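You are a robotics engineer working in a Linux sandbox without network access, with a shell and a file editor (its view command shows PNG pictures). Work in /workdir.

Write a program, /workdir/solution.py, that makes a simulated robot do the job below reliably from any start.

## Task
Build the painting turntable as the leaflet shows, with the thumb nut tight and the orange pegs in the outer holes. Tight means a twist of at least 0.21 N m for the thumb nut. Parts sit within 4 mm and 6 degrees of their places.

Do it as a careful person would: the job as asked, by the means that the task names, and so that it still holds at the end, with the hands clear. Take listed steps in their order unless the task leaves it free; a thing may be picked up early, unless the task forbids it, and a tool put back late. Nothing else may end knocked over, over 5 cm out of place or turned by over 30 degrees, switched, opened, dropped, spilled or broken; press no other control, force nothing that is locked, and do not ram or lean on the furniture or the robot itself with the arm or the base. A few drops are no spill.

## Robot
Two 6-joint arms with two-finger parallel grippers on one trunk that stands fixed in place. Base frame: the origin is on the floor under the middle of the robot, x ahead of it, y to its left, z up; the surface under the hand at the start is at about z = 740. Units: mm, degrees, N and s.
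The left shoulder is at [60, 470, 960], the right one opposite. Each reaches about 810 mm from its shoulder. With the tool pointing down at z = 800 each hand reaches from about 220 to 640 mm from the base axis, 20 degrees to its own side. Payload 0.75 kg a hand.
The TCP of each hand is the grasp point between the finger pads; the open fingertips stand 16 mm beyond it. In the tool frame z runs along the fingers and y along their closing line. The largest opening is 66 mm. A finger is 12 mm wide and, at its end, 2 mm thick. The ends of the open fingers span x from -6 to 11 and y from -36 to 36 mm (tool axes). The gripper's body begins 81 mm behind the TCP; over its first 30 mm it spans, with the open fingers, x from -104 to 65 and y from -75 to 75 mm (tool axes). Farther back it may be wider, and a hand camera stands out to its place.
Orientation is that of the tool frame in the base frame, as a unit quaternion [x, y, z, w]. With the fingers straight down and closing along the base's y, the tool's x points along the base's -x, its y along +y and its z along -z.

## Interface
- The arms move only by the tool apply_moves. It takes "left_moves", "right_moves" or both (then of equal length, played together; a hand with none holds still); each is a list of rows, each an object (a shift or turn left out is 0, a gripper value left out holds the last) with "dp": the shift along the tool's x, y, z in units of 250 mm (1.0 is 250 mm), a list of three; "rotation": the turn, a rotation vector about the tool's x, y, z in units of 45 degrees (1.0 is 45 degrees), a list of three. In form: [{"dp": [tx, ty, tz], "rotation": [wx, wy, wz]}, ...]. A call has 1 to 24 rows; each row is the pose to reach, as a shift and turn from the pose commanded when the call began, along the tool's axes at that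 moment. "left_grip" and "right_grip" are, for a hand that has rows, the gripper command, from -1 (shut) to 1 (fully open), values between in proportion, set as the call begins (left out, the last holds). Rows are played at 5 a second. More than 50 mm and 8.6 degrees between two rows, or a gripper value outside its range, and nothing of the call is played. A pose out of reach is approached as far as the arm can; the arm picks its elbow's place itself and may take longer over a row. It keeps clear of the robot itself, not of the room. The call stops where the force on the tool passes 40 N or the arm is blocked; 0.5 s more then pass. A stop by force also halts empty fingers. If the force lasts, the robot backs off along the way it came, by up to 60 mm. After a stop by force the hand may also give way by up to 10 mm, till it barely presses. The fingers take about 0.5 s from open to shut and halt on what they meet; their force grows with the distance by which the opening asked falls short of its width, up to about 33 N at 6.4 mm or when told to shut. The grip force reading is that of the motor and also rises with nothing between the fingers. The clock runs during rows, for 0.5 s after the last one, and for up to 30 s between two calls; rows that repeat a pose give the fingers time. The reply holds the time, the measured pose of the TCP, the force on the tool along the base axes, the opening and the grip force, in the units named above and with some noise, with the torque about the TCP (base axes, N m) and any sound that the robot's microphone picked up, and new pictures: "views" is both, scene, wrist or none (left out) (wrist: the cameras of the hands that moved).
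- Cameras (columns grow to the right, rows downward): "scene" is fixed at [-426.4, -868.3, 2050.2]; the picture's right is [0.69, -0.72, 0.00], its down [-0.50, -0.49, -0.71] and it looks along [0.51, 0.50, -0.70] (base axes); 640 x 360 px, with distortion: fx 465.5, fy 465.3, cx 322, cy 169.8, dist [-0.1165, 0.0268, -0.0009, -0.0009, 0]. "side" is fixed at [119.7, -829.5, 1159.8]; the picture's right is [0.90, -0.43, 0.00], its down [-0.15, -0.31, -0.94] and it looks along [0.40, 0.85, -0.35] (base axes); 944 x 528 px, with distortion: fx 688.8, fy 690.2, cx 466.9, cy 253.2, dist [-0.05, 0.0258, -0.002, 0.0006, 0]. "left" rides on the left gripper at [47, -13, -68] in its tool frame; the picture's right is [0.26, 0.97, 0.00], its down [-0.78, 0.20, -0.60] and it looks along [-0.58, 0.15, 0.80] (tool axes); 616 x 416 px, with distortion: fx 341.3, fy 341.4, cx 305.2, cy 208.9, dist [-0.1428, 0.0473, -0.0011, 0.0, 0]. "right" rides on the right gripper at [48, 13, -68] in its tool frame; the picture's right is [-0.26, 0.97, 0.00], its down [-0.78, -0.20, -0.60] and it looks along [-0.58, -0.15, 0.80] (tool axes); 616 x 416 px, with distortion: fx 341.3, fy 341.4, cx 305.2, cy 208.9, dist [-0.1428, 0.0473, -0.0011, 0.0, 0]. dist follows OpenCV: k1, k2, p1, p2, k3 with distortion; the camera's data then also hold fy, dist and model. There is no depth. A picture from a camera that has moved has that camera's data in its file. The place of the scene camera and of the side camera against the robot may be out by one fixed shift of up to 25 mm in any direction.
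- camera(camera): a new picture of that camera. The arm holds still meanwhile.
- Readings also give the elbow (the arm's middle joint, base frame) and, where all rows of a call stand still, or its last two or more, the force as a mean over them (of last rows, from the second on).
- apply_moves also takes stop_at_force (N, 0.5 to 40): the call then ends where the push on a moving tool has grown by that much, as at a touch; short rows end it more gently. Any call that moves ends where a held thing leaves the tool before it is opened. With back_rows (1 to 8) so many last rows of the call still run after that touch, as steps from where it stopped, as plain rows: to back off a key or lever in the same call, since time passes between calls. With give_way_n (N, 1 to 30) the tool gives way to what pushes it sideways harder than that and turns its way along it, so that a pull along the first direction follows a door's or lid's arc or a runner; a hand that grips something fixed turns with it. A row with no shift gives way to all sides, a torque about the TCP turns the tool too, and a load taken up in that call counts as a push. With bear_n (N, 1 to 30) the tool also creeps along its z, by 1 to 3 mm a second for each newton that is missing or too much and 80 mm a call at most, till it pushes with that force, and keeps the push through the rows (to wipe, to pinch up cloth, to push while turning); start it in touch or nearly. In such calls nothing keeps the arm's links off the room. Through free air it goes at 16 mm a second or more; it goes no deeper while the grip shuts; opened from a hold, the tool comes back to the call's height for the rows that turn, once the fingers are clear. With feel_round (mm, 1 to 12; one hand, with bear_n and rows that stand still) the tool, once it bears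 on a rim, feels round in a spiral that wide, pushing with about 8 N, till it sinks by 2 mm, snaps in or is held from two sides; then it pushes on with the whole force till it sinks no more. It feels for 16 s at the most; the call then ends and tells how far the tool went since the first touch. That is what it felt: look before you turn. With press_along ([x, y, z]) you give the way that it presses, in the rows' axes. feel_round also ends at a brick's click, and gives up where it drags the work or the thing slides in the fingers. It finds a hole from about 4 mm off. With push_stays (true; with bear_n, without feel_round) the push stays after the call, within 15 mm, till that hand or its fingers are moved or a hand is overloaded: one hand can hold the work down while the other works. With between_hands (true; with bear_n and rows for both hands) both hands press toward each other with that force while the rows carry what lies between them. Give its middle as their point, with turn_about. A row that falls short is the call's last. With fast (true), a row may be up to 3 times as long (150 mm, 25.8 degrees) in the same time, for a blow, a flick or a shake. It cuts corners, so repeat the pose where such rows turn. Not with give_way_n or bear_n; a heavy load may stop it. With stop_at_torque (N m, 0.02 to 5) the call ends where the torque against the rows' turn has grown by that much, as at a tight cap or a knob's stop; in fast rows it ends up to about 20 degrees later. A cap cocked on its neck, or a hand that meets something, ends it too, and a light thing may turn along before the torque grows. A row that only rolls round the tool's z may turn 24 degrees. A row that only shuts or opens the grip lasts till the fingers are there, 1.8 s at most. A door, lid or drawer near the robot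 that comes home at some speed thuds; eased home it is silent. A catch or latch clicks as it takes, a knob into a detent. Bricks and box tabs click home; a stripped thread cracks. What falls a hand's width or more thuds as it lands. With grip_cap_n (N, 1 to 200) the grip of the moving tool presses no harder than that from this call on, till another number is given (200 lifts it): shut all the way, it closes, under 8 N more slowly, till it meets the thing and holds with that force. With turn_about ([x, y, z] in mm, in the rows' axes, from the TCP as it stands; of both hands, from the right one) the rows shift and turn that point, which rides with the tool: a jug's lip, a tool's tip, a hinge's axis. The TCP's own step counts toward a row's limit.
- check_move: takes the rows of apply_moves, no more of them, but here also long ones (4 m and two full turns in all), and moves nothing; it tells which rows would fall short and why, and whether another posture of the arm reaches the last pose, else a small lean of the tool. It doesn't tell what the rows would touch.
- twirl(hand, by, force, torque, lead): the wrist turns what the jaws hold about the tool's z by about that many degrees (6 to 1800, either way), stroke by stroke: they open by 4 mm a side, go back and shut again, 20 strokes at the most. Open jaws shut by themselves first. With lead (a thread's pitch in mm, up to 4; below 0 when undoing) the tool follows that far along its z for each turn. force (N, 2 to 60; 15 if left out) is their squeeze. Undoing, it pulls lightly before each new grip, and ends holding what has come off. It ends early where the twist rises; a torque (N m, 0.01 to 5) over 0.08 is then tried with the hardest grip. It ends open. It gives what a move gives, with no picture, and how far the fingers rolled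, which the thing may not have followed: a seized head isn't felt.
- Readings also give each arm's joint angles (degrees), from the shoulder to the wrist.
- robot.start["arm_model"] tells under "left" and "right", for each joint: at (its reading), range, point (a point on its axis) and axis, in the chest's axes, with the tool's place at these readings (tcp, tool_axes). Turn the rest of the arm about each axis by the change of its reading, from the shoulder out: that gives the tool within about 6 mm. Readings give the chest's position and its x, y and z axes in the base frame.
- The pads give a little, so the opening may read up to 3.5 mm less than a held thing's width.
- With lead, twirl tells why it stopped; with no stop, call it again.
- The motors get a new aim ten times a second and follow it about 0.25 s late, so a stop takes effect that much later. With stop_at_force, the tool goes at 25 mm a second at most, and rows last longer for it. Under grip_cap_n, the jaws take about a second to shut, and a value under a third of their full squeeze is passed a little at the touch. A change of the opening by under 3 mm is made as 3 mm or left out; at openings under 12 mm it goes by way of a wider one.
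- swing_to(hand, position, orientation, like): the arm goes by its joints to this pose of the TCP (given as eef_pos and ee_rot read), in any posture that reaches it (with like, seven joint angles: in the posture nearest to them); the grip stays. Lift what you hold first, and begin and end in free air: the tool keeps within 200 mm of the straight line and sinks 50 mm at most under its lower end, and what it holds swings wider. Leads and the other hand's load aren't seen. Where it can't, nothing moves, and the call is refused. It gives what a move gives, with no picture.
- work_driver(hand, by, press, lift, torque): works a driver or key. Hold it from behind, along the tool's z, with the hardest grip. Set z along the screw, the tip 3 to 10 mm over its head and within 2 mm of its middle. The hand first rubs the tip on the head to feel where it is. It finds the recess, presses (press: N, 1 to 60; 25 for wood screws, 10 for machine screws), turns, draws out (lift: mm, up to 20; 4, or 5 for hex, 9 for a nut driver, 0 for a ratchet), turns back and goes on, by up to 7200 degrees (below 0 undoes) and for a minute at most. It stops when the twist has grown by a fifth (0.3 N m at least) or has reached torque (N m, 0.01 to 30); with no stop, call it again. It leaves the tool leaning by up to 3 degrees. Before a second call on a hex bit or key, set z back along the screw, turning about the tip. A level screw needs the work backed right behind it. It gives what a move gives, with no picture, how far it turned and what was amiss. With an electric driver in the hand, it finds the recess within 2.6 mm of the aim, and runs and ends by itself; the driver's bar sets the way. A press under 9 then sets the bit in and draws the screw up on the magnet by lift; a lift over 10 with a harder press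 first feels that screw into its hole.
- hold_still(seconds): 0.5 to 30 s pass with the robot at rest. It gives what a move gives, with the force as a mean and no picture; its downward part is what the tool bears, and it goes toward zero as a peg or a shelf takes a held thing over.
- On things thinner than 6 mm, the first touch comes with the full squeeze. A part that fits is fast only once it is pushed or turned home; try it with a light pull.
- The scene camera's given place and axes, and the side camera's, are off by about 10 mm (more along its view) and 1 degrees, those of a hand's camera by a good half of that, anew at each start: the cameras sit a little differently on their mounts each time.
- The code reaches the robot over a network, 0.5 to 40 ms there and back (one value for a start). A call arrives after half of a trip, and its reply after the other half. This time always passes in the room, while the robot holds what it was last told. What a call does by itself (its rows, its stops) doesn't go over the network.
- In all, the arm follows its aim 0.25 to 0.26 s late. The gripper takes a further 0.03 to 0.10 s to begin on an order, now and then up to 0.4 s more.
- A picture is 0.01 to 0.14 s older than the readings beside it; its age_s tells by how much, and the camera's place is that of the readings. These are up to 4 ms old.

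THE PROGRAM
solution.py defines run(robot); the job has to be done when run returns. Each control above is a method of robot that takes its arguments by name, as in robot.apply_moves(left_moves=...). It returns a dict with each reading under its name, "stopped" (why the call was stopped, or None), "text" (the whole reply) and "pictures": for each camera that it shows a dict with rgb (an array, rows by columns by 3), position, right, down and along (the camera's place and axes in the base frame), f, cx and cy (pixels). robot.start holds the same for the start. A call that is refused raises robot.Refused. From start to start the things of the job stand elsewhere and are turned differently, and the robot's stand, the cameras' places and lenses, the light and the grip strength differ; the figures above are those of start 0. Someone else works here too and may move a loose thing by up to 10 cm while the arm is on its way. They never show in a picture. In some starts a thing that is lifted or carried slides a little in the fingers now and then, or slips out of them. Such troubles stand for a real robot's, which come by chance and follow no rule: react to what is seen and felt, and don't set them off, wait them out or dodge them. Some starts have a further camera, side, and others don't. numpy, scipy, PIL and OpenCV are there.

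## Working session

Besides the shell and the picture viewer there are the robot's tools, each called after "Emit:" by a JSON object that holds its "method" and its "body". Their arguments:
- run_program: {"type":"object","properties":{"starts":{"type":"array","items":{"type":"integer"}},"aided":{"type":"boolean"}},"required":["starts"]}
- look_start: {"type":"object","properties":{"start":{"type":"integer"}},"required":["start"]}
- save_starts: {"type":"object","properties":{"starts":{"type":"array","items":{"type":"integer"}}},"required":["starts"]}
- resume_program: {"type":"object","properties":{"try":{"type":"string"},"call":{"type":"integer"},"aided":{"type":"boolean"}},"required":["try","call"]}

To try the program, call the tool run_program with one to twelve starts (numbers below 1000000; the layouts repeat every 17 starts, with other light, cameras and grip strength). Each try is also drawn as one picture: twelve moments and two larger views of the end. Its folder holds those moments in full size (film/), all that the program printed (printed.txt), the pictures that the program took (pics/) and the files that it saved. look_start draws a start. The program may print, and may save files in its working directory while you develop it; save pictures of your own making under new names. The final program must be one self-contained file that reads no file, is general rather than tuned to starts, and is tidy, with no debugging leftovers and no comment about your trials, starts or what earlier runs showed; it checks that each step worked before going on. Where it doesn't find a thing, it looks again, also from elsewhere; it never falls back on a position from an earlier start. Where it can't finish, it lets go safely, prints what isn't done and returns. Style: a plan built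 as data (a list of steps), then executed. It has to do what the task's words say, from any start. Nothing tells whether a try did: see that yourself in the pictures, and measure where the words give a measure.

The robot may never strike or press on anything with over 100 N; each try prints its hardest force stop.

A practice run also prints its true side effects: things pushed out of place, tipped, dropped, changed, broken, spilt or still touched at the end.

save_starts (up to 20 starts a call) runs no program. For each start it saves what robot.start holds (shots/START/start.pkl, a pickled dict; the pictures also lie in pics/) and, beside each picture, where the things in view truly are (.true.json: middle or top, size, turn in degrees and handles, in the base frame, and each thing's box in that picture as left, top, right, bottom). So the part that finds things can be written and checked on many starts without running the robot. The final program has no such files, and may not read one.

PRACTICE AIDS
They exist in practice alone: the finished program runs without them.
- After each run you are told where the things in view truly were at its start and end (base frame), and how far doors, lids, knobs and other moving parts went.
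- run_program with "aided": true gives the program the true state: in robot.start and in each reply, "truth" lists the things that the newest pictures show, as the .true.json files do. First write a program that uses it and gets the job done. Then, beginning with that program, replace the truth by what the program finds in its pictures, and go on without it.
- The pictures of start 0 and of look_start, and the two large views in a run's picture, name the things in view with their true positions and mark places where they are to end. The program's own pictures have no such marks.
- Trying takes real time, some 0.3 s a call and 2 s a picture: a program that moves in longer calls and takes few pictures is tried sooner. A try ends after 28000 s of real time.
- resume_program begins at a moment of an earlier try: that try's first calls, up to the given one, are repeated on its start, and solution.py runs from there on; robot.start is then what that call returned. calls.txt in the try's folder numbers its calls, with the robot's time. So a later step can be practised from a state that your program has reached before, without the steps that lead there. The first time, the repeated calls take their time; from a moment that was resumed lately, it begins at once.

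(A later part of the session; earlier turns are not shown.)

Emit:
{"method": "resume_program", "body": {"try": "034_start5", "call": 23}}

```text
start 5: the program crashed; ended at 62 s after 6 calls; force stops 0; side effects: none; picture: runs/035_start5/film.png
truly, at the start (base frame, mm): ball bearing middle [398.0, 79.0, 744.0], turned 139.0 degrees; turntable hub middle [290.0, -99.0, 764.0], turned -37.0 degrees; cross arm middle [452.0, -211.0, 746.0], turned -19.0 degrees; cross arm middle [682.0, -297.0, 746.0], turned -15.0 degrees; canvas peg middle [411.0, -319.0, 756.0], turned 104.0 degrees; grooved post middle [458.0, 407.0, 788.0], turned -81.0 degrees; splash panel middle [471.0, 308.0, 788.0], turned 11.0 degrees; canvas peg middle [418.0, -372.0, 756.0], turned -11.0 degrees; grooved post middle [624.0, 318.0, 788.0], turned -72.0 degrees; splash panel middle [478.0, 273.0, 788.0], turned 11.0 degrees; canvas peg middle [549.0, -140.0, 756.0], turned -7.0 degrees; grooved post middle [659.0, 256.0, 788.0], turned -86.0 degrees; splash panel middle [485.0, 237.0, 788.0], turned 11.0 degrees; canvas peg middle [637.0, -160.0, 756.0], turned -155.0 degrees; grooved post middle [654.0, 420.0, 788.0], turned -106.0 degrees; splash panel middle [491.0, 202.0, 788.0], turned 11.0 degrees
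truly, at the end (base frame, mm): ball bearing middle [398.0, 79.0, 744.0], turned 139.0 degrees; turntable hub middle [290.0, -99.0, 764.0], turned -37.0 degrees; cross arm middle [452.0, -211.0, 746.0], turned -19.0 degrees; cross arm middle [682.0, -297.0, 746.0], turned -15.0 degrees; canvas peg middle [411.0, -319.0, 756.0], turned 104.0 degrees; grooved post middle [458.0, 407.0, 788.0], turned -81.0 degrees; splash panel middle [471.0, 308.0, 788.0], turned 11.0 degrees; canvas peg middle [418.0, -372.0, 756.0], turned -11.0 degrees; grooved post middle [624.0, 318.0, 788.0], turned -72.0 degrees; splash panel middle [478.0, 273.0, 788.0], turned 11.0 degrees; canvas peg middle [549.0, -140.0, 756.0], turned -7.0 degrees; grooved post middle [659.0, 256.0, 788.0], turned -86.0 degrees; splash panel middle [485.0, 237.0, 788.0], turned 11.0 degrees; canvas peg middle [637.0, -160.0, 756.0], turned -155.0 degrees; grooved post middle [654.0, 420.0, 788.0], turned -106.0 degrees; splash panel middle [491.0, 202.0, 788.0], turned 11.0 degrees
Traceback (most recent call last):
  File "/workdir/dev/runner.py", line 40, in run
    exec(open(cfg['script']).read(),dict(vars(sol),b=b,robot=robot,save=save)); return
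    ~~~~^^^^^^^^^^^^^^^^^^^^^^^^^^^^^^^^^^^^^^^^^^^^^^^^^^^^^^^^^^^^^^^^^^^^^^
  File "<string>", line 7, in <module>
  File "/workdir/dev/sol.py", line 287, in settle
    self.peck(pose, learn=learn)
    ~~~~~~~~~^^^^^^^^^^^^^^^^^^^
  File "/workdir/dev/sol.py", line 254, in peck
    self.play(self.rows_to(self.command, rows[0], 12.0) + rows[1:], give_way_n=30)
    ~~~~~~~~~^^^^^^^^^^^^^^^^^^^^^^^^^^^^^^^^^^^^^^^^^^^^^^^^^^^^^^^^^^^^^^^^^^^^^
  File "/workdir/dev/sol.py", line 199, in play
    raise Trouble('the %s arm was stopped' % self.side)
sol.Trouble: the left arm was stopped
```

Emit:
{"method": "resume_program", "body": {"try": "034_start5", "call": 346}}

```text
start 5: the program ran to its end; ended at 834 s after 113 calls; force stops 0; side effects: spin panel is still touched; picture: runs/036_start5/film.png
truly, at the start (base frame, mm): ball bearing middle [398.0, 79.0, 744.0], turned 139.0 degrees; turntable hub middle [290.0, -99.0, 764.0], turned -37.0 degrees; cross arm middle [452.0, -211.0, 746.0], turned -19.0 degrees; cross arm middle [682.0, -297.0, 746.0], turned -15.0 degrees; canvas peg middle [411.0, -319.0, 756.0], turned 104.0 degrees; grooved post middle [458.0, 407.0, 788.0], turned -81.0 degrees; splash panel middle [471.0, 308.0, 788.0], turned 11.0 degrees; canvas peg middle [418.0, -372.0, 756.0], turned -11.0 degrees; grooved post middle [624.0, 318.0, 788.0], turned -72.0 degrees; splash panel middle [478.0, 273.0, 788.0], turned 11.0 degrees; canvas peg middle [549.0, -140.0, 756.0], turned -7.0 degrees; grooved post middle [659.0, 256.0, 788.0], turned -86.0 degrees; splash panel middle [485.0, 237.0, 788.0], turned 11.0 degrees; canvas peg middle [637.0, -160.0, 756.0], turned -155.0 degrees; grooved post middle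 [654.0, 420.0, 788.0], turned -106.0 degrees; splash panel middle [491.0, 202.0, 788.0], turned 11.0 degrees
truly, at the end (base frame, mm): ball bearing middle [271.0, -176.0, 744.0], turned 4.0 degrees; turntable hub middle [321.0, -300.0, 764.0], turned -59.0 degrees; cross arm middle [452.0, -211.0, 746.0], turned -19.0 degrees; cross arm middle [682.0, -297.0, 746.0], turned -15.0 degrees; canvas peg middle [411.0, -319.0, 756.0], turned 104.0 degrees; grooved post middle [424.0, -62.0, 800.0], turned -5.0 degrees; splash panel middle [324.0, -52.0, 890.0], turned 174.0 degrees; canvas peg middle [418.0, -372.0, 756.0], turned -11.0 degrees; grooved post middle [224.0, -46.0, 800.0], turned 175.0 degrees; splash panel middle [478.0, 273.0, 788.0], turned 11.0 degrees; canvas peg middle [549.0, -140.0, 756.0], turned -7.0 degrees; grooved post middle [241.0, 153.0, 800.0], turned 85.0 degrees; splash panel middle [485.0, 237.0, 788.0], turned 11.0 degrees; canvas peg middle [637.0, -160.0, 756.0], turned -155.0 degrees; grooved post middle [440.0, 138.0, 800.0], turned 175.0 degrees; splash panel middle [491.0, 202.0, 788.0], turned 11.0 degrees
```

```bash
cd /workdir && tail -2 runs/034_start5/calls.txt | cut -c1-200; cut -c1-200 runs/036_start5/log.txt
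```

```text
345 639.3 s apply_moves
346 640.0 s apply_moves
 346   travel right 0 4.40 25.00
 348   own m0.94 [-0.   -0.07  0.01 -0.04 -0.    0.  ] frame m0.87 s0.02 [-1.   -0.52 -0.15 -0.02  0.04 -0.02] feet [[0.3, -2.9, 17.2], [0.3, -3.2, 15.4]]
 349   watch adopt frame m0.93 [-0.2  0.5 -1.2 -0.2 -0.4  0. ] panel m0.87 s0.68 feet [[-0.1, -2.9, 19.8], [-0.1, -3.2, 18.8]] vs arm [-1.5 -0.4  3.1 -0.2 -0.2  0. ]
 349 TRIAL 0 0 0
 350   own m0.76 [-0.   -0.38  0.04 -0.12 -0.02 -0.27] frame m0.91 s0.02 [-0.99 -0.39 -0.14 -0.02  0.04 -0.01] feet [[-1.0, -3.4, 20.2], [-1.0, -3.1, 19.2]]
 351       . l z923.1 e [1.1 2.7 0. ] r [ 0.5 -0.7 -0. ] dq [-0.07 -0.36  0.84  0.82 -0.18 -0.21] tr [-0.2  0.3 -0.2 -0.5 -0.2 -0.1] F [-0. -1.  2.]  
 352       . l z923.1 e [-0.4 -0.4  0. ] r [-0.2 -0.  -0.2] dq [-0.03 -0.18  0.35 -0.03 -0.38  0.03] tr [-0.1  0.5 -0.5 -0.4  0.2 -0.2] F [ 1. -2.  2.]  
 353       . l z923.1 e [-0.   0.2 -0.3] r [-0.2 -0.   0. ] dq [ 0.02 -0.23  0.48 -0.   -0.44 -0.2 ] tr [-0.2  0.6 -0.9 -0.4  0.5  0. ] F [-0. -2.  2.]  
 354   own m0.76 [-0.   -0.02  0.02 -0.03 -0.01  0.02] frame m0.91 s0.01 [-0.8  -1.   -0.09 -0.03  0.03  0.01] feet [[0.4, -0.5, 2.7], [0.4, -0.6, 2.6]]
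 355       . l z911.1 e [ 0.2 -0.1  1.7] r [-0.4 -0.1  0.2] dq [-0.   -0.29  0.26  0.09 -0.25 -0.32] tr [-0.1  0.6 -0.8 -0.5  0.5  0.2] F [ 0. -1.  2.] hold 
 356   watch down frame m0.92 [ 0.3 -0.3 -1.1 -0.2 -0.3  0. ] panel m0.86 s0.57 feet [[1.0, 0.1, -7.5], [1.0, 0.7, -5.6]] vs arm [-0.4 -0.5 -0.1 -0.1 -0.7  0. ]
 357   own m0.89 [-0.   -0.02  0.03  0.02 -0.01  0.01] frame m0.64 s0.01 [-0.58 -0.59 -0.03 -0.02  0.01  0.07] feet [[-0.2, 0.0, -6.8], [-0.2, -0.0, -7.2]]
 358       . l z920.3 e [-0.1  0.9 -3.8] r [0.3 0.1 0. ] dq [ 0.02  0.24  0.25  0.02 -0.12 -0.08] tr [-0.2 -1.1 -1.4 -0.5  0.6  0.2] F [ 0. -2. -2.] hold 
 359       . l z932.3 e [ 0.5  1.7 -5.3] r [0.6 0.  0. ] dq [ 0.05  0.26  0.54  0.2  -0.25 -0.12] tr [-0.2 -1.1 -1.7 -0.7  0.7  0.3] F [ 0. -1. -4.]  
 360   watch adopt frame m0.93 [ 0.3 -0.4 -1.5 -0.3 -0.5 -0. ] panel m0.92 s0.66 feet [[0.0, -2.4, 7.7], [0.0, -2.1, 7.4]] vs arm [ 0.1 -0.4 -0.  -0.2  0.   0. ]
 360 TRIAL 0 0 0
 361   own m0.87 [-0.    0.04  0.02 -0.01 -0.01  0.02] frame m0.75 s0.01 [-0.91 -0.92 -0.1  -0.03  0.03  0.01] feet [[-0.8, -2.4, 9.0], [-0.8, -1.9, 8.2]]
 362       . l z923.3 e [-0.3 -0.1  2.1] r [ 0.   0.1 -0. ] dq [ 0.   -0.06 -0.33 -0.15  0.38  0.21] tr [-0.2  0.5 -0.4 -0.3 -0.  -0.2] F [-1. -1.  2.]  
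 363       . l z923.3 e [ 0.3 -0.3  0.3] r [-0.3 -0.   0.3] dq [ 0.04 -0.06  0.05 -0.03 -0.16 -0.33] tr [-0.2  0.5 -0.5 -0.3  0.2  0.1] F [-0. -1.  2.]  
 364       . l z923.3 e [-0.  -0.3  0. ] r [-0.1  0.1 -0.2] dq [ 0.04 -0.04  0.03 -0.15 -0.12  0.18] tr [-0.2  0.6 -0.5 -0.2  0.2 -0.2] F [ 1. -1.  2.]  
 365       . l z923.3 e [ 0.1 -0.2  0.1] r [-0.1 -0.  -0. ] dq [ 0.02 -0.06  0.09 -0.02 -0.15 -0.  ] tr [-0.2  0.6 -0.6 -0.2  0.3 -0.1] F [ 0. -1.  2.]  
 366   own m0.72 [-0.   -0.    0.02 -0.   -0.01 -0.  ] frame m0.91 s0.01 [-0.79 -0.52 -0.08 -0.02  0.03 -0.01] feet [[-0.0, 0.6, 3.8], [-0.0, 0.6, 3.8]]
 367       . l z911.3 e [0.4 0.1 0.6] r [-0.1 -0.   0. ] dq [ 0.04 -0.09  0.07  0.   -0.09 -0.01] tr [-0.3  0.6 -0.6 -0.3  0.3 -0.1] F [-0. -1.  2.] hold 
 368   watch down frame m0.92 [ 0.7 -0.5 -1.4 -0.2 -0.3 -0.1] panel m0.87 s0.57 feet [[1.4, 0.6, -7.8], [1.4, 0.7, -7.8]] vs arm [ 1.  -0.3 -0.2 -0.1  0.   0. ]
 369   own m0.78 [-0.   -0.02  0.02  0.03 -0.01 -0.  ] frame m0.64 s0.01 [-0.63 -0.65 -0.04 -0.02  0.02  0.07] feet [[-0.1, -0.1, -8.0], [-0.1, -0.0, -8.0]]
 370       . l z919.4 e [ 0.8  0.7 -0.7] r [ 0.3 -0.1  0.3] dq [ 0.01  0.23 -0.26  0.2   0.35 -0.15] tr [-0.2 -1.1 -0.8 -0.6  0.1  0.2] F [-0.  2. -3.] hold 
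 371       . l z931.4 e [ 1.1  1.  -4.3] r [ 0.7 -0.3  0.2] dq [-0.04  0.64 -0.28  0.48  0.35 -0.14] tr [-0.2 -1.5 -0.8 -0.8  0.1  0.2] F [-0. -1. -3.]  
 372   watch adopt frame m0.92 [ 0.7 -0.5 -1.8 -0.4 -0.4 -0.1] panel m0.89 s0.65 feet [[-1.0, -2.3, 7.9], [-1.0, -1.5, 8.0]] vs arm [-0.4 -0.5  0.3 -0.2 -0.2  0. ]
 372 TRIAL 1.50 0 0
 373   own m0.87 [-0.   -0.06  0.02 -0.07 -0.01 -0.02] frame m0.81 s0.01 [-1.12 -0.69 -0.08 -0.02  0.04 -0.08] feet [[-2.2, -2.2, 8.9], [-2.2, -1.6, 8.9]]
 374       . l z923.0 e [-0.2 -0.5  1.3] r [-0.1 -0.  -0.1] dq [-0.03 -0.09 -0.07 -0.01  0.    0.05] tr [-0.2  0.5 -0.4 -0.4  0.1 -0.1] F [ 1. -1.  1.]  
 375       . l z923.0 e [-0.3  0.6  0.1] r [ 0.1 -0.   0.1] dq [-0.04 -0.1   0.18  0.09  0.03 -0.15] tr [-0.1  0.6 -0.6 -0.5  0.1  0. ] F [-0. -1.  3.]  
 376       . l z923.0 e [-0.1 -0.2  0.3] r [ 0.   0.1 -0.3] dq [ 0.02 -0.04  0.   -0.1  -0.04  0.31] tr [-0.2  0.6 -0.5 -0.3  0.1 -0.3] F [-1. -0.  2.]  
 377       . l z923.0 e [-0.  -0.1 -0. ] r [ 0.   0.1 -0.2] dq [ 0.03 -0.03  0.03 -0.09 -0.06  0.19] tr [-0.2  0.6 -0.6 -0.3  0.2 -0.4] F [ 1. -1.  2.]  
 378   own m0.87 [-0.   -0.01  0.02 -0.03 -0.    0.02] frame m0.77 s0.01 [-0.96 -0.7  -0.1  -0.02  0.03 -0.  ] feet [[0.3, 2.0, 3.7], [0.3, 1.2, 3.9]]
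 379       . l z911.0 e [0.2 0.  0.1] r [ 0.1 -0.1 -0.1] dq [-0.01  0.07 -0.13  0.08  0.12  0.11] tr [-0.2  0.5 -0.4 -0.5  0.  -0.3] F [-0. -2.  2.] hold 
 380   watch down frame m0.85 [-0.1 -2.   1.1 -0.5  0.1  0.1] panel m0.81 s0.56 feet [[3.9, 2.2, -10.2], [3.9, 1.6, -8.6]] vs arm [ 2.5 -0.2 -1.4 -0.1 -0.5 -0. ]
 381   own m0.87 [-0.   -0.01  0.02 -0.01 -0.    0.07] frame m0.62 s0.01 [-0.83 -0.9  -0.05 -0.03  0.02  0.1 ] feet [[0.2, 1.6, -8.6], [0.2, 0.5, -8.3]]
 382       . l z918.6 e [ 0.5 -0.5 -2.4] r [-0.  -0.1 -0. ] dq [-0.    0.22  0.1   0.13 -0.33 -0.13] tr [-0.2 -1.1 -1.1 -0.6  0.7  0.1] F [  3. -10.  -1.] hold 
 383       . l z930.6 e [ 0.2  1.5 -7.1] r [ 0.3 -0.1  0.1] dq [-0.01  0.12  1.16  0.32 -0.89 -0.57] tr [-0.2 -1.  -2.2 -0.8  1.2  0.5] F [ 0. -2. -3.]  
 384   watch adopt frame m0.92 [ 0.2  0.1 -1.5 -0.3 -0.5 -0.1] panel m0.84 s0.60 feet [[0.8, -0.0, 4.9], [0.8, -0.4, 4.6]] vs arm [ 0.1 -0.3  0.4 -0.1  0.1 -0. ]
 384 TRIAL -1.50 0 0
 385   own m0.81 [-0.   -0.05  0.02 -0.01 -0.01 -0.07] frame m0.76 s0.01 [-0.67 -0.65 -0.1  -0.02  0.03 -0.06] feet [[-0.4, -0.2, 6.6], [-0.4, -0.2, 5.9]]
 386       . l z922.7 e [ 0.3 -1.   2.3] r [-0.1  0.1  0.1] dq [ 0.04  0.19 -0.82 -0.2   0.55  0.17] tr [-0.2  0.3 -0.1 -0.2 -0.1 -0.3] F [-0. -1.  1.]  
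 387       . l z922.7 e [0.3 0.7 0.2] r [-0.  -0.3  0.2] dq [-0.05 -0.15  0.32  0.3  -0.14 -0.34] tr [-0.2  0.5 -0.5 -0.6  0.   0.1] F [ 0. -0.  1.]  
 388       . l z922.7 e [-0.3  0.5 -1.6] r [ 0.1  0.2 -0.2] dq [ 0.06 -0.05  0.33 -0.2  -0.22  0.18] tr [-0.2  0.5 -0.7 -0.2  0.2 -0.2] F [ 1. -2.  1.]  
 389       . l z922.7 e [ 0.2  0.1 -0.1] r [-0.1  0.1  0. ] dq [ 0.07 -0.04  0.06 -0.13 -0.08  0.03] tr [-0.3  0.5 -0.6 -0.2  0.2 -0.2] F [ 0. -2.  1.]  
 390   own m0.87 [-0.   -0.01  0.02 -0.   -0.01  0.02] frame m0.77 s0.01 [-0.69 -0.45 -0.08 -0.02  0.03 -0.02] feet [[-0.1, -1.3, 3.5], [-0.1, -1.3, 3.9]]
 391       . l z910.7 e [ 0.4 -0.6  1.5] r [-0.3 -0.   0. ] dq [ 0.05 -0.12 -0.06 -0.08 -0.12 -0.03] tr [-0.3  0.6 -0.5 -0.3  0.2 -0.1] F [ 0. -1.  2.] hold 
 392   watch down frame m0.93 [ 0.4 -0.4 -1.6 -0.3 -0.4 -0.1] panel m0.88 s0.57 feet [[0.8, -0.3, -7.7], [0.8, -0.5, -7.6]] vs arm [ 0.6 -0.3 -1.  -0.2 -0.  -0. ]
 393   own m0.87 [-0.    0.04  0.02  0.01 -0.01 -0.01] frame m0.64 s0.01 [-0.63 -0.63 -0.04 -0.02  0.02  0.07] feet [[-0.4, -0.7, -7.1], [-0.4, -0.9, -7.2]]
 394       . l z919.7 e [ 0.4  1.  -4.6] r [ 0.4 -0.   0.1] dq [ 0.02  0.36  0.22  0.18 -0.12 -0.14] tr [-0.3 -1.3 -1.2 -0.6  0.5  0.2] F [ 1. -2. -3.] hold 
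 395       . l z931.7 e [ 0.7  1.  -5.5] r [ 0.5 -0.1  0.1] dq [-0.01  0.44  0.28  0.35 -0.17 -0.29] tr [-0.2 -1.4 -1.3 -0.7  0.5  0.3] F [ 1. -1. -4.]  
 396   watch adopt frame m0.93 [ 0.5 -0.4 -1.9 -0.4 -0.5 -0.1] panel m0.88 s0.64 feet [[-0.4, -2.6, 7.5], [-0.4, -2.1, 7.1]] vs arm [ 0.2 -0.4 -0.  -0.2  0.1  0. ]
 396 TRIAL 0 0 3
 397   own m0.87 [-0.   -0.    0.02  0.   -0.01 -0.03] frame m0.86 s0.01 [-0.81 -0.85 -0.09 -0.03  0.03 -0.03] feet [[-1.4, -2.8, 8.8], [-1.4, -2.2, 7.9]]
 398       . l z922.8 e [-1.  -0.3  2.3] r [-0.2 -0.2 -0.2] dq [-0.13 -0.36  0.27  0.12 -0.14  0.03] tr [-0.1  0.7 -0.9 -0.5  0.3 -0.1] F [ 0. -2.  1.]  
 399       . l z922.8 e [ 0.2  0.3 -0.1] r [0.3 0.1 0.1] dq [ 0.01  0.22 -0.42 -0.01  0.45  0.11] tr [-0.1  0.4 -0.4 -0.5 -0.1 -0.2] F [-0. -1.  2.]  
 400       . l z922.8 e [ 0.3 -0.8 -0.4] r [-0.3  0.2 -0. ] dq [ 0.1   0.01  0.   -0.27 -0.28  0.05] tr [-0.2  0.5 -0.6 -0.2  0.3 -0.2] F [ 0. -2.  1.]  
 401       . l z922.8 e [-0.1 -0.5  0.1] r [ 0.  -0.   0.2] dq [-0.05  0.17 -0.31  0.06  0.21 -0.15] tr [-0.1  0.4 -0.3 -0.4 -0.  -0. ] F [0. 0. 1.]  
 402       . l z922.8 e [ 0.3  0.1 -0.2] r [ 0.  -0.2  0.1] dq [-0.04 -0.01  0.12  0.22 -0.09 -0.16] tr [-0.1  0.5 -0.6 -0.6  0.2  0.1] F [ 2. -2.  1.]  
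 403   own m0.87 [-0.    0.01  0.02  0.02 -0.01 -0.01] frame m0.92 s0.01 [-0.63 -0.65 -0.07 -0.02  0.02  0.02] feet [[-0.3, -0.1, 3.4], [-0.3, -0.0, 2.9]]
 405       . l z910.8 e [ 1.2  0.6 -0.8] r [ 0.1 -0.2  0.4] dq [ 0.03  0.15 -0.05  0.29  0.08 -0.37] tr [-0.2  0.3 -0.5 -0.7  0.1  0.3] F [ 0. -1.  0.] hold 
 406   watch down frame m0.91 [ 0.4  0.4 -1.3 -0.2 -0.4 -0.1] panel m0.93 s0.58 feet [[-0.3, -1.0, -10.1], [-0.3, 0.2, -9.5]] vs arm [-0.1 -0.4 -0.9 -0.1 -0.4 -0. ]
 407   own m0.81 [-0.    0.03  0.02 -0.01 -0.01 -0.  ] frame m0.62 s0.01 [-0.62 -0.67 -0.04 -0.02  0.02  0.07] feet [[-1.1, -1.1, -9.0], [-1.1, -0.2, -9.6]]
 408       . l z917.5 e [-0.1  1.6 -5.9] r [ 0.6  0.1 -0. ] dq [ 0.01  0.32  0.5   0.12 -0.23 -0.09] tr [-0.2 -1.3 -1.5 -0.7  0.6  0.2] F [ 0. -1. -3.] hold 
 409       . l z929.5 e [ 0.2  1.  -4.6] r [ 0.5 -0.1 -0.1] dq [-0.03  0.24  0.47  0.27 -0.3  -0.09] tr [-0.1 -1.2 -1.5 -0.8  0.6  0.2] F [ 1. -3. -3.]  
 410   watch adopt frame m0.92 [ 0.8  0.5 -1.5 -0.3 -0.5 -0.2] panel m0.87 s0.64 feet [[-0.8, -2.3, 5.9], [-0.8, -1.5, 5.8]] vs arm [-0.4 -0.3 -0.2 -0.1 -0.2 -0. ]
 410 TRIAL 1.50 0 3
 411   own m0.82 [-0.   -0.02  0.02 -0.02 -0.    0.07] frame m0.81 s0.01 [-0.85 -0.59 -0.13 -0.03  0.03  0.02] feet [[-1.8, -2.3, 6.8], [-1.8, -1.8, 6.7]]
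 412       . l z923.0 e [-0.3  0.   2.2] r [-0.3  0.1 -0.1] dq [ 0.03 -0.39  0.28 -0.15 -0.19  0.11] tr [-0.2  0.8 -1.  -0.4  0.4 -0.1] F [-1. -1.  2.]  
 413       . l z923.0 e [-0.3 -0.  -0.6] r [ 0.  -0.1  0.1] dq [-0.06  0.05  0.06  0.11 -0.04 -0.16] tr [-0.1  0.7 -1.  -0.5  0.4  0. ] F [-0.  1.  1.]  
 414   own m0.87 [-0.   -0.05  0.02 -0.03  0.    0.09] frame m0.77 s0.01 [-0.81 -0.61 -0.09 -0.02  0.03 -0.02] feet [[0.3, 1.4, 2.9], [0.3, 1.1, 2.7]]
 416       . l z911.0 e [ 2.2  1.1 -1.1] r [ 0.  -0.1  0.7] dq [ 0.18  0.24 -0.2   0.17  0.18 -0.53] tr [-0.3  0.5 -0.9 -0.6  0.4  0.5] F [ 1. -2.  2.] hold 
 417   watch down frame m0.90 [ 0.1 -0.6 -0.4 -0.3 -0.7 -0.3] panel m0.74 s0.56 feet [[1.7, -0.3, -15.0], [1.5, 1.7, -7.3]] vs arm [ 0.4 -0.1 -1.9 -0.1 -2.5  0. ]
 418   own m0.87 [-0.   -0.05  0.02  0.11 -0.01 -0.11] frame m0.82 s0.01 [-0.46 -0.56 -0.03 -0.02  0.01  0.05] feet [[-1.8, -1.0, -9.6], [-1.8, 0.7, -9.7]]
 419       . l z917.4 e [ 0.3 -1.  -1.9] r [ 0.  -0.1 -0.1] dq [-0.03  0.29 -0.14  0.11 -0.19  0.02] tr [-0.1 -1.  -1.3 -0.7  0.8  0.2] F [  3. -11.  -0.] hold 
 420       . l z929.4 e [ 0.2  0.3 -5.1] r [ 0.3 -0.1 -0. ] dq [-0.04  0.36  0.35  0.24 -0.37 -0.23] tr [-0.1 -1.  -1.8 -0.8  1.   0.4] F [ 0. -2. -3.]  
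 421   watch adopt frame m0.91 [ 0.5  0.4 -1.5 -0.3 -0.5 -0.2] panel m0.93 s0.56 feet [[1.2, -1.3, 1.7], [1.0, 0.5, 10.3]] vs arm [-0.2 -0.2  0.7 -0.1 -2.8 -0. ]
 421 TRIAL -1.50 0 3
 422   own m0.87 [-0.   -0.02  0.02 -0.09 -0.01 -0.01] frame m0.76 s0.02 [-1.16 -0.06 -0.11 -0.01  0.04  0.03] feet [[-0.3, -0.3, 3.7], [-0.5, 1.2, 11.8]]
 423       . l z921.8 e [-0.  -0.3  1.5] r [-0.1  0.1  0.1] dq [ 0.03  0.03 -0.38 -0.18  0.31  0.08] tr [-0.1  0.6 -0.7 -0.4  0.2 -0. ] F [-2.  0.  0.]  
 424       . l z921.8 e [ 0.6 -0.3  0.3] r [ 0.1 -0.1 -0.1] dq [-0.    0.11 -0.21  0.13  0.1   0.1 ] tr [-0.1  0.5 -0.5 -0.5  0.1 -0.1] F [ 0. -0.  1.]  
 425       . l z921.8 e [-0.  -0.1 -0.3] r [-0.1  0.2  0. ] dq [ 0.07  0.05 -0.11 -0.26  0.03  0.12] tr [-0.2  0.5 -0.5 -0.2  0.2 -0.2] F [ 1. -1.  1.]  
 426   own m0.88 [-0.   -0.01  0.02 -0.04 -0.   -0.02] frame m0.67 s0.02 [-0.69 -0.36 -0.13 -0.02  0.03  0.09] feet [[0.8, -2.0, 2.2], [0.8, -2.2, 2.6]]
 428       . l z909.8 e [ 0.8  1.  -2.1] r [-0.  -0.1  0.4] dq [ 0.06  0.08  0.28  0.16 -0.17 -0.55] tr [-0.2  0.4 -1.  -0.7  0.6  0.6] F [-1.  2.  0.] hold 
 429   watch down frame m0.91 [ 0.5  0.4 -1.3 -0.6 -0.6 -0.3] panel m0.86 s0.55 feet [[0.8, -3.2, -13.6], [0.8, -1.6, -11.1]] vs arm [-0.5 -0.  -2.1 -0.  -0.8  0. ]
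 430   own m0.88 [-0.    0.01  0.02 -0.07 -0.    0.01] frame m0.71 s0.01 [-1.12 -0.79 -0.19 -0.03  0.05 -0.03] feet [[-0.6, -3.7, -10.2], [-0.6, -2.6, -10.3]]
 431       . l z915.5 e [-0.1  1.5 -6. ] r [0.6 0.  0. ] dq [-0.02  0.37  0.47  0.21 -0.23 -0.19] tr [-0.2 -1.3 -1.5 -0.7  0.6  0.2] F [ 1. -1. -3.] hold 
 432       . l z927.5 e [ 0.6  1.6 -5.8] r [ 0.7 -0.1 -0. ] dq [ 0.    0.39  0.43  0.34 -0.18 -0.11] tr [-0.2 -1.3 -1.5 -0.8  0.6  0.2] F [ 0. -1. -4.]  
 433   watch adopt frame m0.92 [ 0.4 -0.2 -1.2 -0.3 -0.5 -0.2] panel m0.96 s0.56 feet [[0.7, -5.6, 2.5], [0.7, -4.6, 3.7]] vs arm [ 0.3 -0.3 -0.6 -0.1 -0.4  0. ]
 433 TRIAL 0 1.50 3
 434   own m0.87 [-0.    0.11  0.01  0.09 -0.    0.08] frame m0.75 s0.02 [-0.99 -0.44 -0.18 -0.03  0.05  0.04] feet [[-0.2, -5.2, 3.7], [-0.2, -4.5, 4.8]]
 435       . l z922.4 e [-0.1 -0.1  1.9] r [-0.1 -0.   0. ] dq [-0.01 -0.14 -0.1  -0.03  0.12  0.04] tr [-0.2  0.5 -0.6 -0.4  0.1 -0.1] F [ 0. -1.  2.]  
 436       . l z922.4 e [-0.9 -0.7  1.2] r [-0.1 -0.   0.1] dq [-0.11  0.   -0.23 -0.    0.18 -0.18] tr [-0.1  0.5 -0.3 -0.4 -0.1  0. ] F [ 0. -1.  2.]  
 437       . l z922.4 e [-0.1  1.  -2. ] r [ 0.1  0.1 -0. ] dq [ 0.03 -0.07  0.49 -0.   -0.27 -0.07] tr [-0.1  0.6 -0.9 -0.4  0.3  0. ] F [-0. -2.  1.]  
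 438       . l z922.4 e [ 0.2 -0.4  0.6] r [-0.1 -0.1  0.1] dq [-0.04  0.   -0.08  0.12 -0.01 -0.22] tr [-0.1  0.5 -0.6 -0.5  0.2  0.2] F [-1. -1.  2.]  
 439       . l z922.4 e [ 0.1 -0.1  0.6] r [-0.  -0.   0.2] dq [-0.01  0.05 -0.19  0.02  0.17 -0.1 ] tr [-0.1  0.5 -0.5 -0.5 -0.   0.2] F [ 0. -1.  2.]  
 440   own m0.85 [-0.    0.02  0.02  0.02 -0.    0.04] frame m0.86 s0.02 [-0.93 -0.44 -0.18 -0.04  0.04  0.05] feet [[-0.0, -1.5, 4.3], [-0.0, 1.5, 4.3]]
 442       . l z910.4 e [ 1.7  0.9 -2. ] r [-0.1  0.1  0.3] dq [ 0.2   0.12  0.15 -0.01 -0.21 -0.26] tr [-0.3  0.4 -0.8 -0.4  0.3  0.3] F [-0.  2. -0.] hold 
 443   watch down frame m0.90 [ 0.1 -1.  -0.3 -0.5 -1.1 -0.4] panel m0.82 s0.54 feet [[3.2, -2.7, -18.3], [2.6, 1.5, -4.0]] vs arm [-1.1 -0.2 -1.2 -0.1 -4.4  0. ]
 444   own m0.92 [-0.   -0.06  0.02  0.05 -0.01 -0.16] frame m0.80 s0.02 [-1.15 -0.66 -0.18 -0.03  0.05  0.08] feet [[-1.6, -3.6, -10.4], [-1.7, 0.9, -10.2]]
 445       . l z916.1 e [-0.1  0.2 -3.7] r [ 0.4  0.3 -0.2] dq [ 0.05  0.38 -0.07 -0.18  0.01  0.29] tr [-0.1 -1.3 -1.  -0.4  0.3  0. ] F [ 2. -6. -2.] hold 
 446       . l z928.1 e [ 0.1  1.  -5.7] r [ 0.4 -0.1 -0.3] dq [-0.01  0.13  0.89  0.26 -0.72 -0.06] tr [-0.1 -1.  -2.  -0.8  1.   0.4] F [ 0. -1. -4.]  
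 447   watch adopt frame m0.93 [ 0.5  0.1 -1.5 -0.3 -0.5 -0.2] panel m0.96 s0.55 feet [[2.9, -4.1, -0.4], [2.6, -0.3, 10.5]] vs arm [-0.2 -0.1  1.1 -0.1 -3.3  0. ]
 447 TRIAL 0 -1.50 3
 448   own m0.88 [-0.   -0.15  0.03 -0.1  -0.   -0.03] frame m0.85 s0.02 [-0.81 -0.16 -0.18 -0.04  0.04  0.05] feet [[1.4, -3.6, 1.7], [1.0, 0.2, 12.5]]
 449       . l z920.6 e [ 0.3 -0.3  2.2] r [-0.1  0.2  0.2] dq [ 0.08 -0.03 -0.44 -0.27  0.35  0.16] tr [-0.2  0.5 -0.4 -0.3 -0.1 -0. ] F [ 0. -1.  1.]  
 450       . l z920.6 e [-0.3  0.3  0.1] r [0.1 0.  0. ] dq [-0.02  0.03 -0.09 -0.03  0.2   0.08] tr [-0.1  0.5 -0.4 -0.3 -0.2 -0.1] F [-0.  0.  1.]  
 451       . l z920.6 e [ 0.   0.1 -0.4] r [ 0.  0. -0.] dq [ 0.02  0.03  0.   -0.04 -0.01  0.03] tr [-0.2  0.4 -0.4 -0.3 -0.1 -0.1] F [1. 1. 1.]  
 452   own m0.78 [-0.   -0.02  0.02 -0.02 -0.    0.01] frame m0.92 s0.04 [-1.02 -0.16 -0.2  -0.07  0.06  0.11] feet [[0.0, 1.5, 3.0], [-0.0, -1.8, 3.4]]
 454       . l z908.6 e [ 2.   1.6 -2.4] r [0.1 0.  0.4] dq [ 0.21  0.13  0.24  0.1  -0.17 -0.37] tr [-0.4  0.3 -0.7 -0.4  0.1  0.4] F [-1.  5.  0.] hold 
 455   watch down frame m0.92 [ 0.3  0.2 -1.  -0.4 -0.2 -0.2] panel m0.92 s0.52 feet [[1.0, -1.0, -14.8], [1.0, -2.5, -11.5]] vs arm [ 0.9 -0.1 -2.5 -0.1 -1.   0. ]
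 456   own m0.81 [-0.   -0.02  0.02  0.01 -0.01 -0.1 ] frame m0.73 s0.03 [-0.78  0.16 -0.17 -0.02  0.04  0.04] feet [[-1.8, -0.7, -10.6], [-1.8, -2.1, -10.5]]
 457       . l z914.1 e [-0.3 -0.1 -5.7] r [ 0.3 -0.  -0.3] dq [-0.05  0.4   0.39  0.17 -0.53 -0.07] tr [-0.1 -1.3 -1.3 -0.5  0.6  0.2] F [ 0. -1. -4.] hold 
 458       . l z926.1 e [ 0.2  0.5 -5.9] r [ 0.5 -0.1 -0.2] dq [-0.03  0.43  0.39  0.29 -0.37 -0.13] tr [-0.1 -1.4 -1.3 -0.7  0.4  0.3] F [ 0. -1. -2.]  
 459   watch adopt frame m0.92 [ 0.5  0.2 -1.5 -0.3 -0.5 -0.2] panel m0.95 s0.53 feet [[0.4, -2.2, -0.0], [0.3, -3.9, 4.5]] vs arm [ 0.  -0.3 -1.1 -0.1 -1.4  0. ]
```

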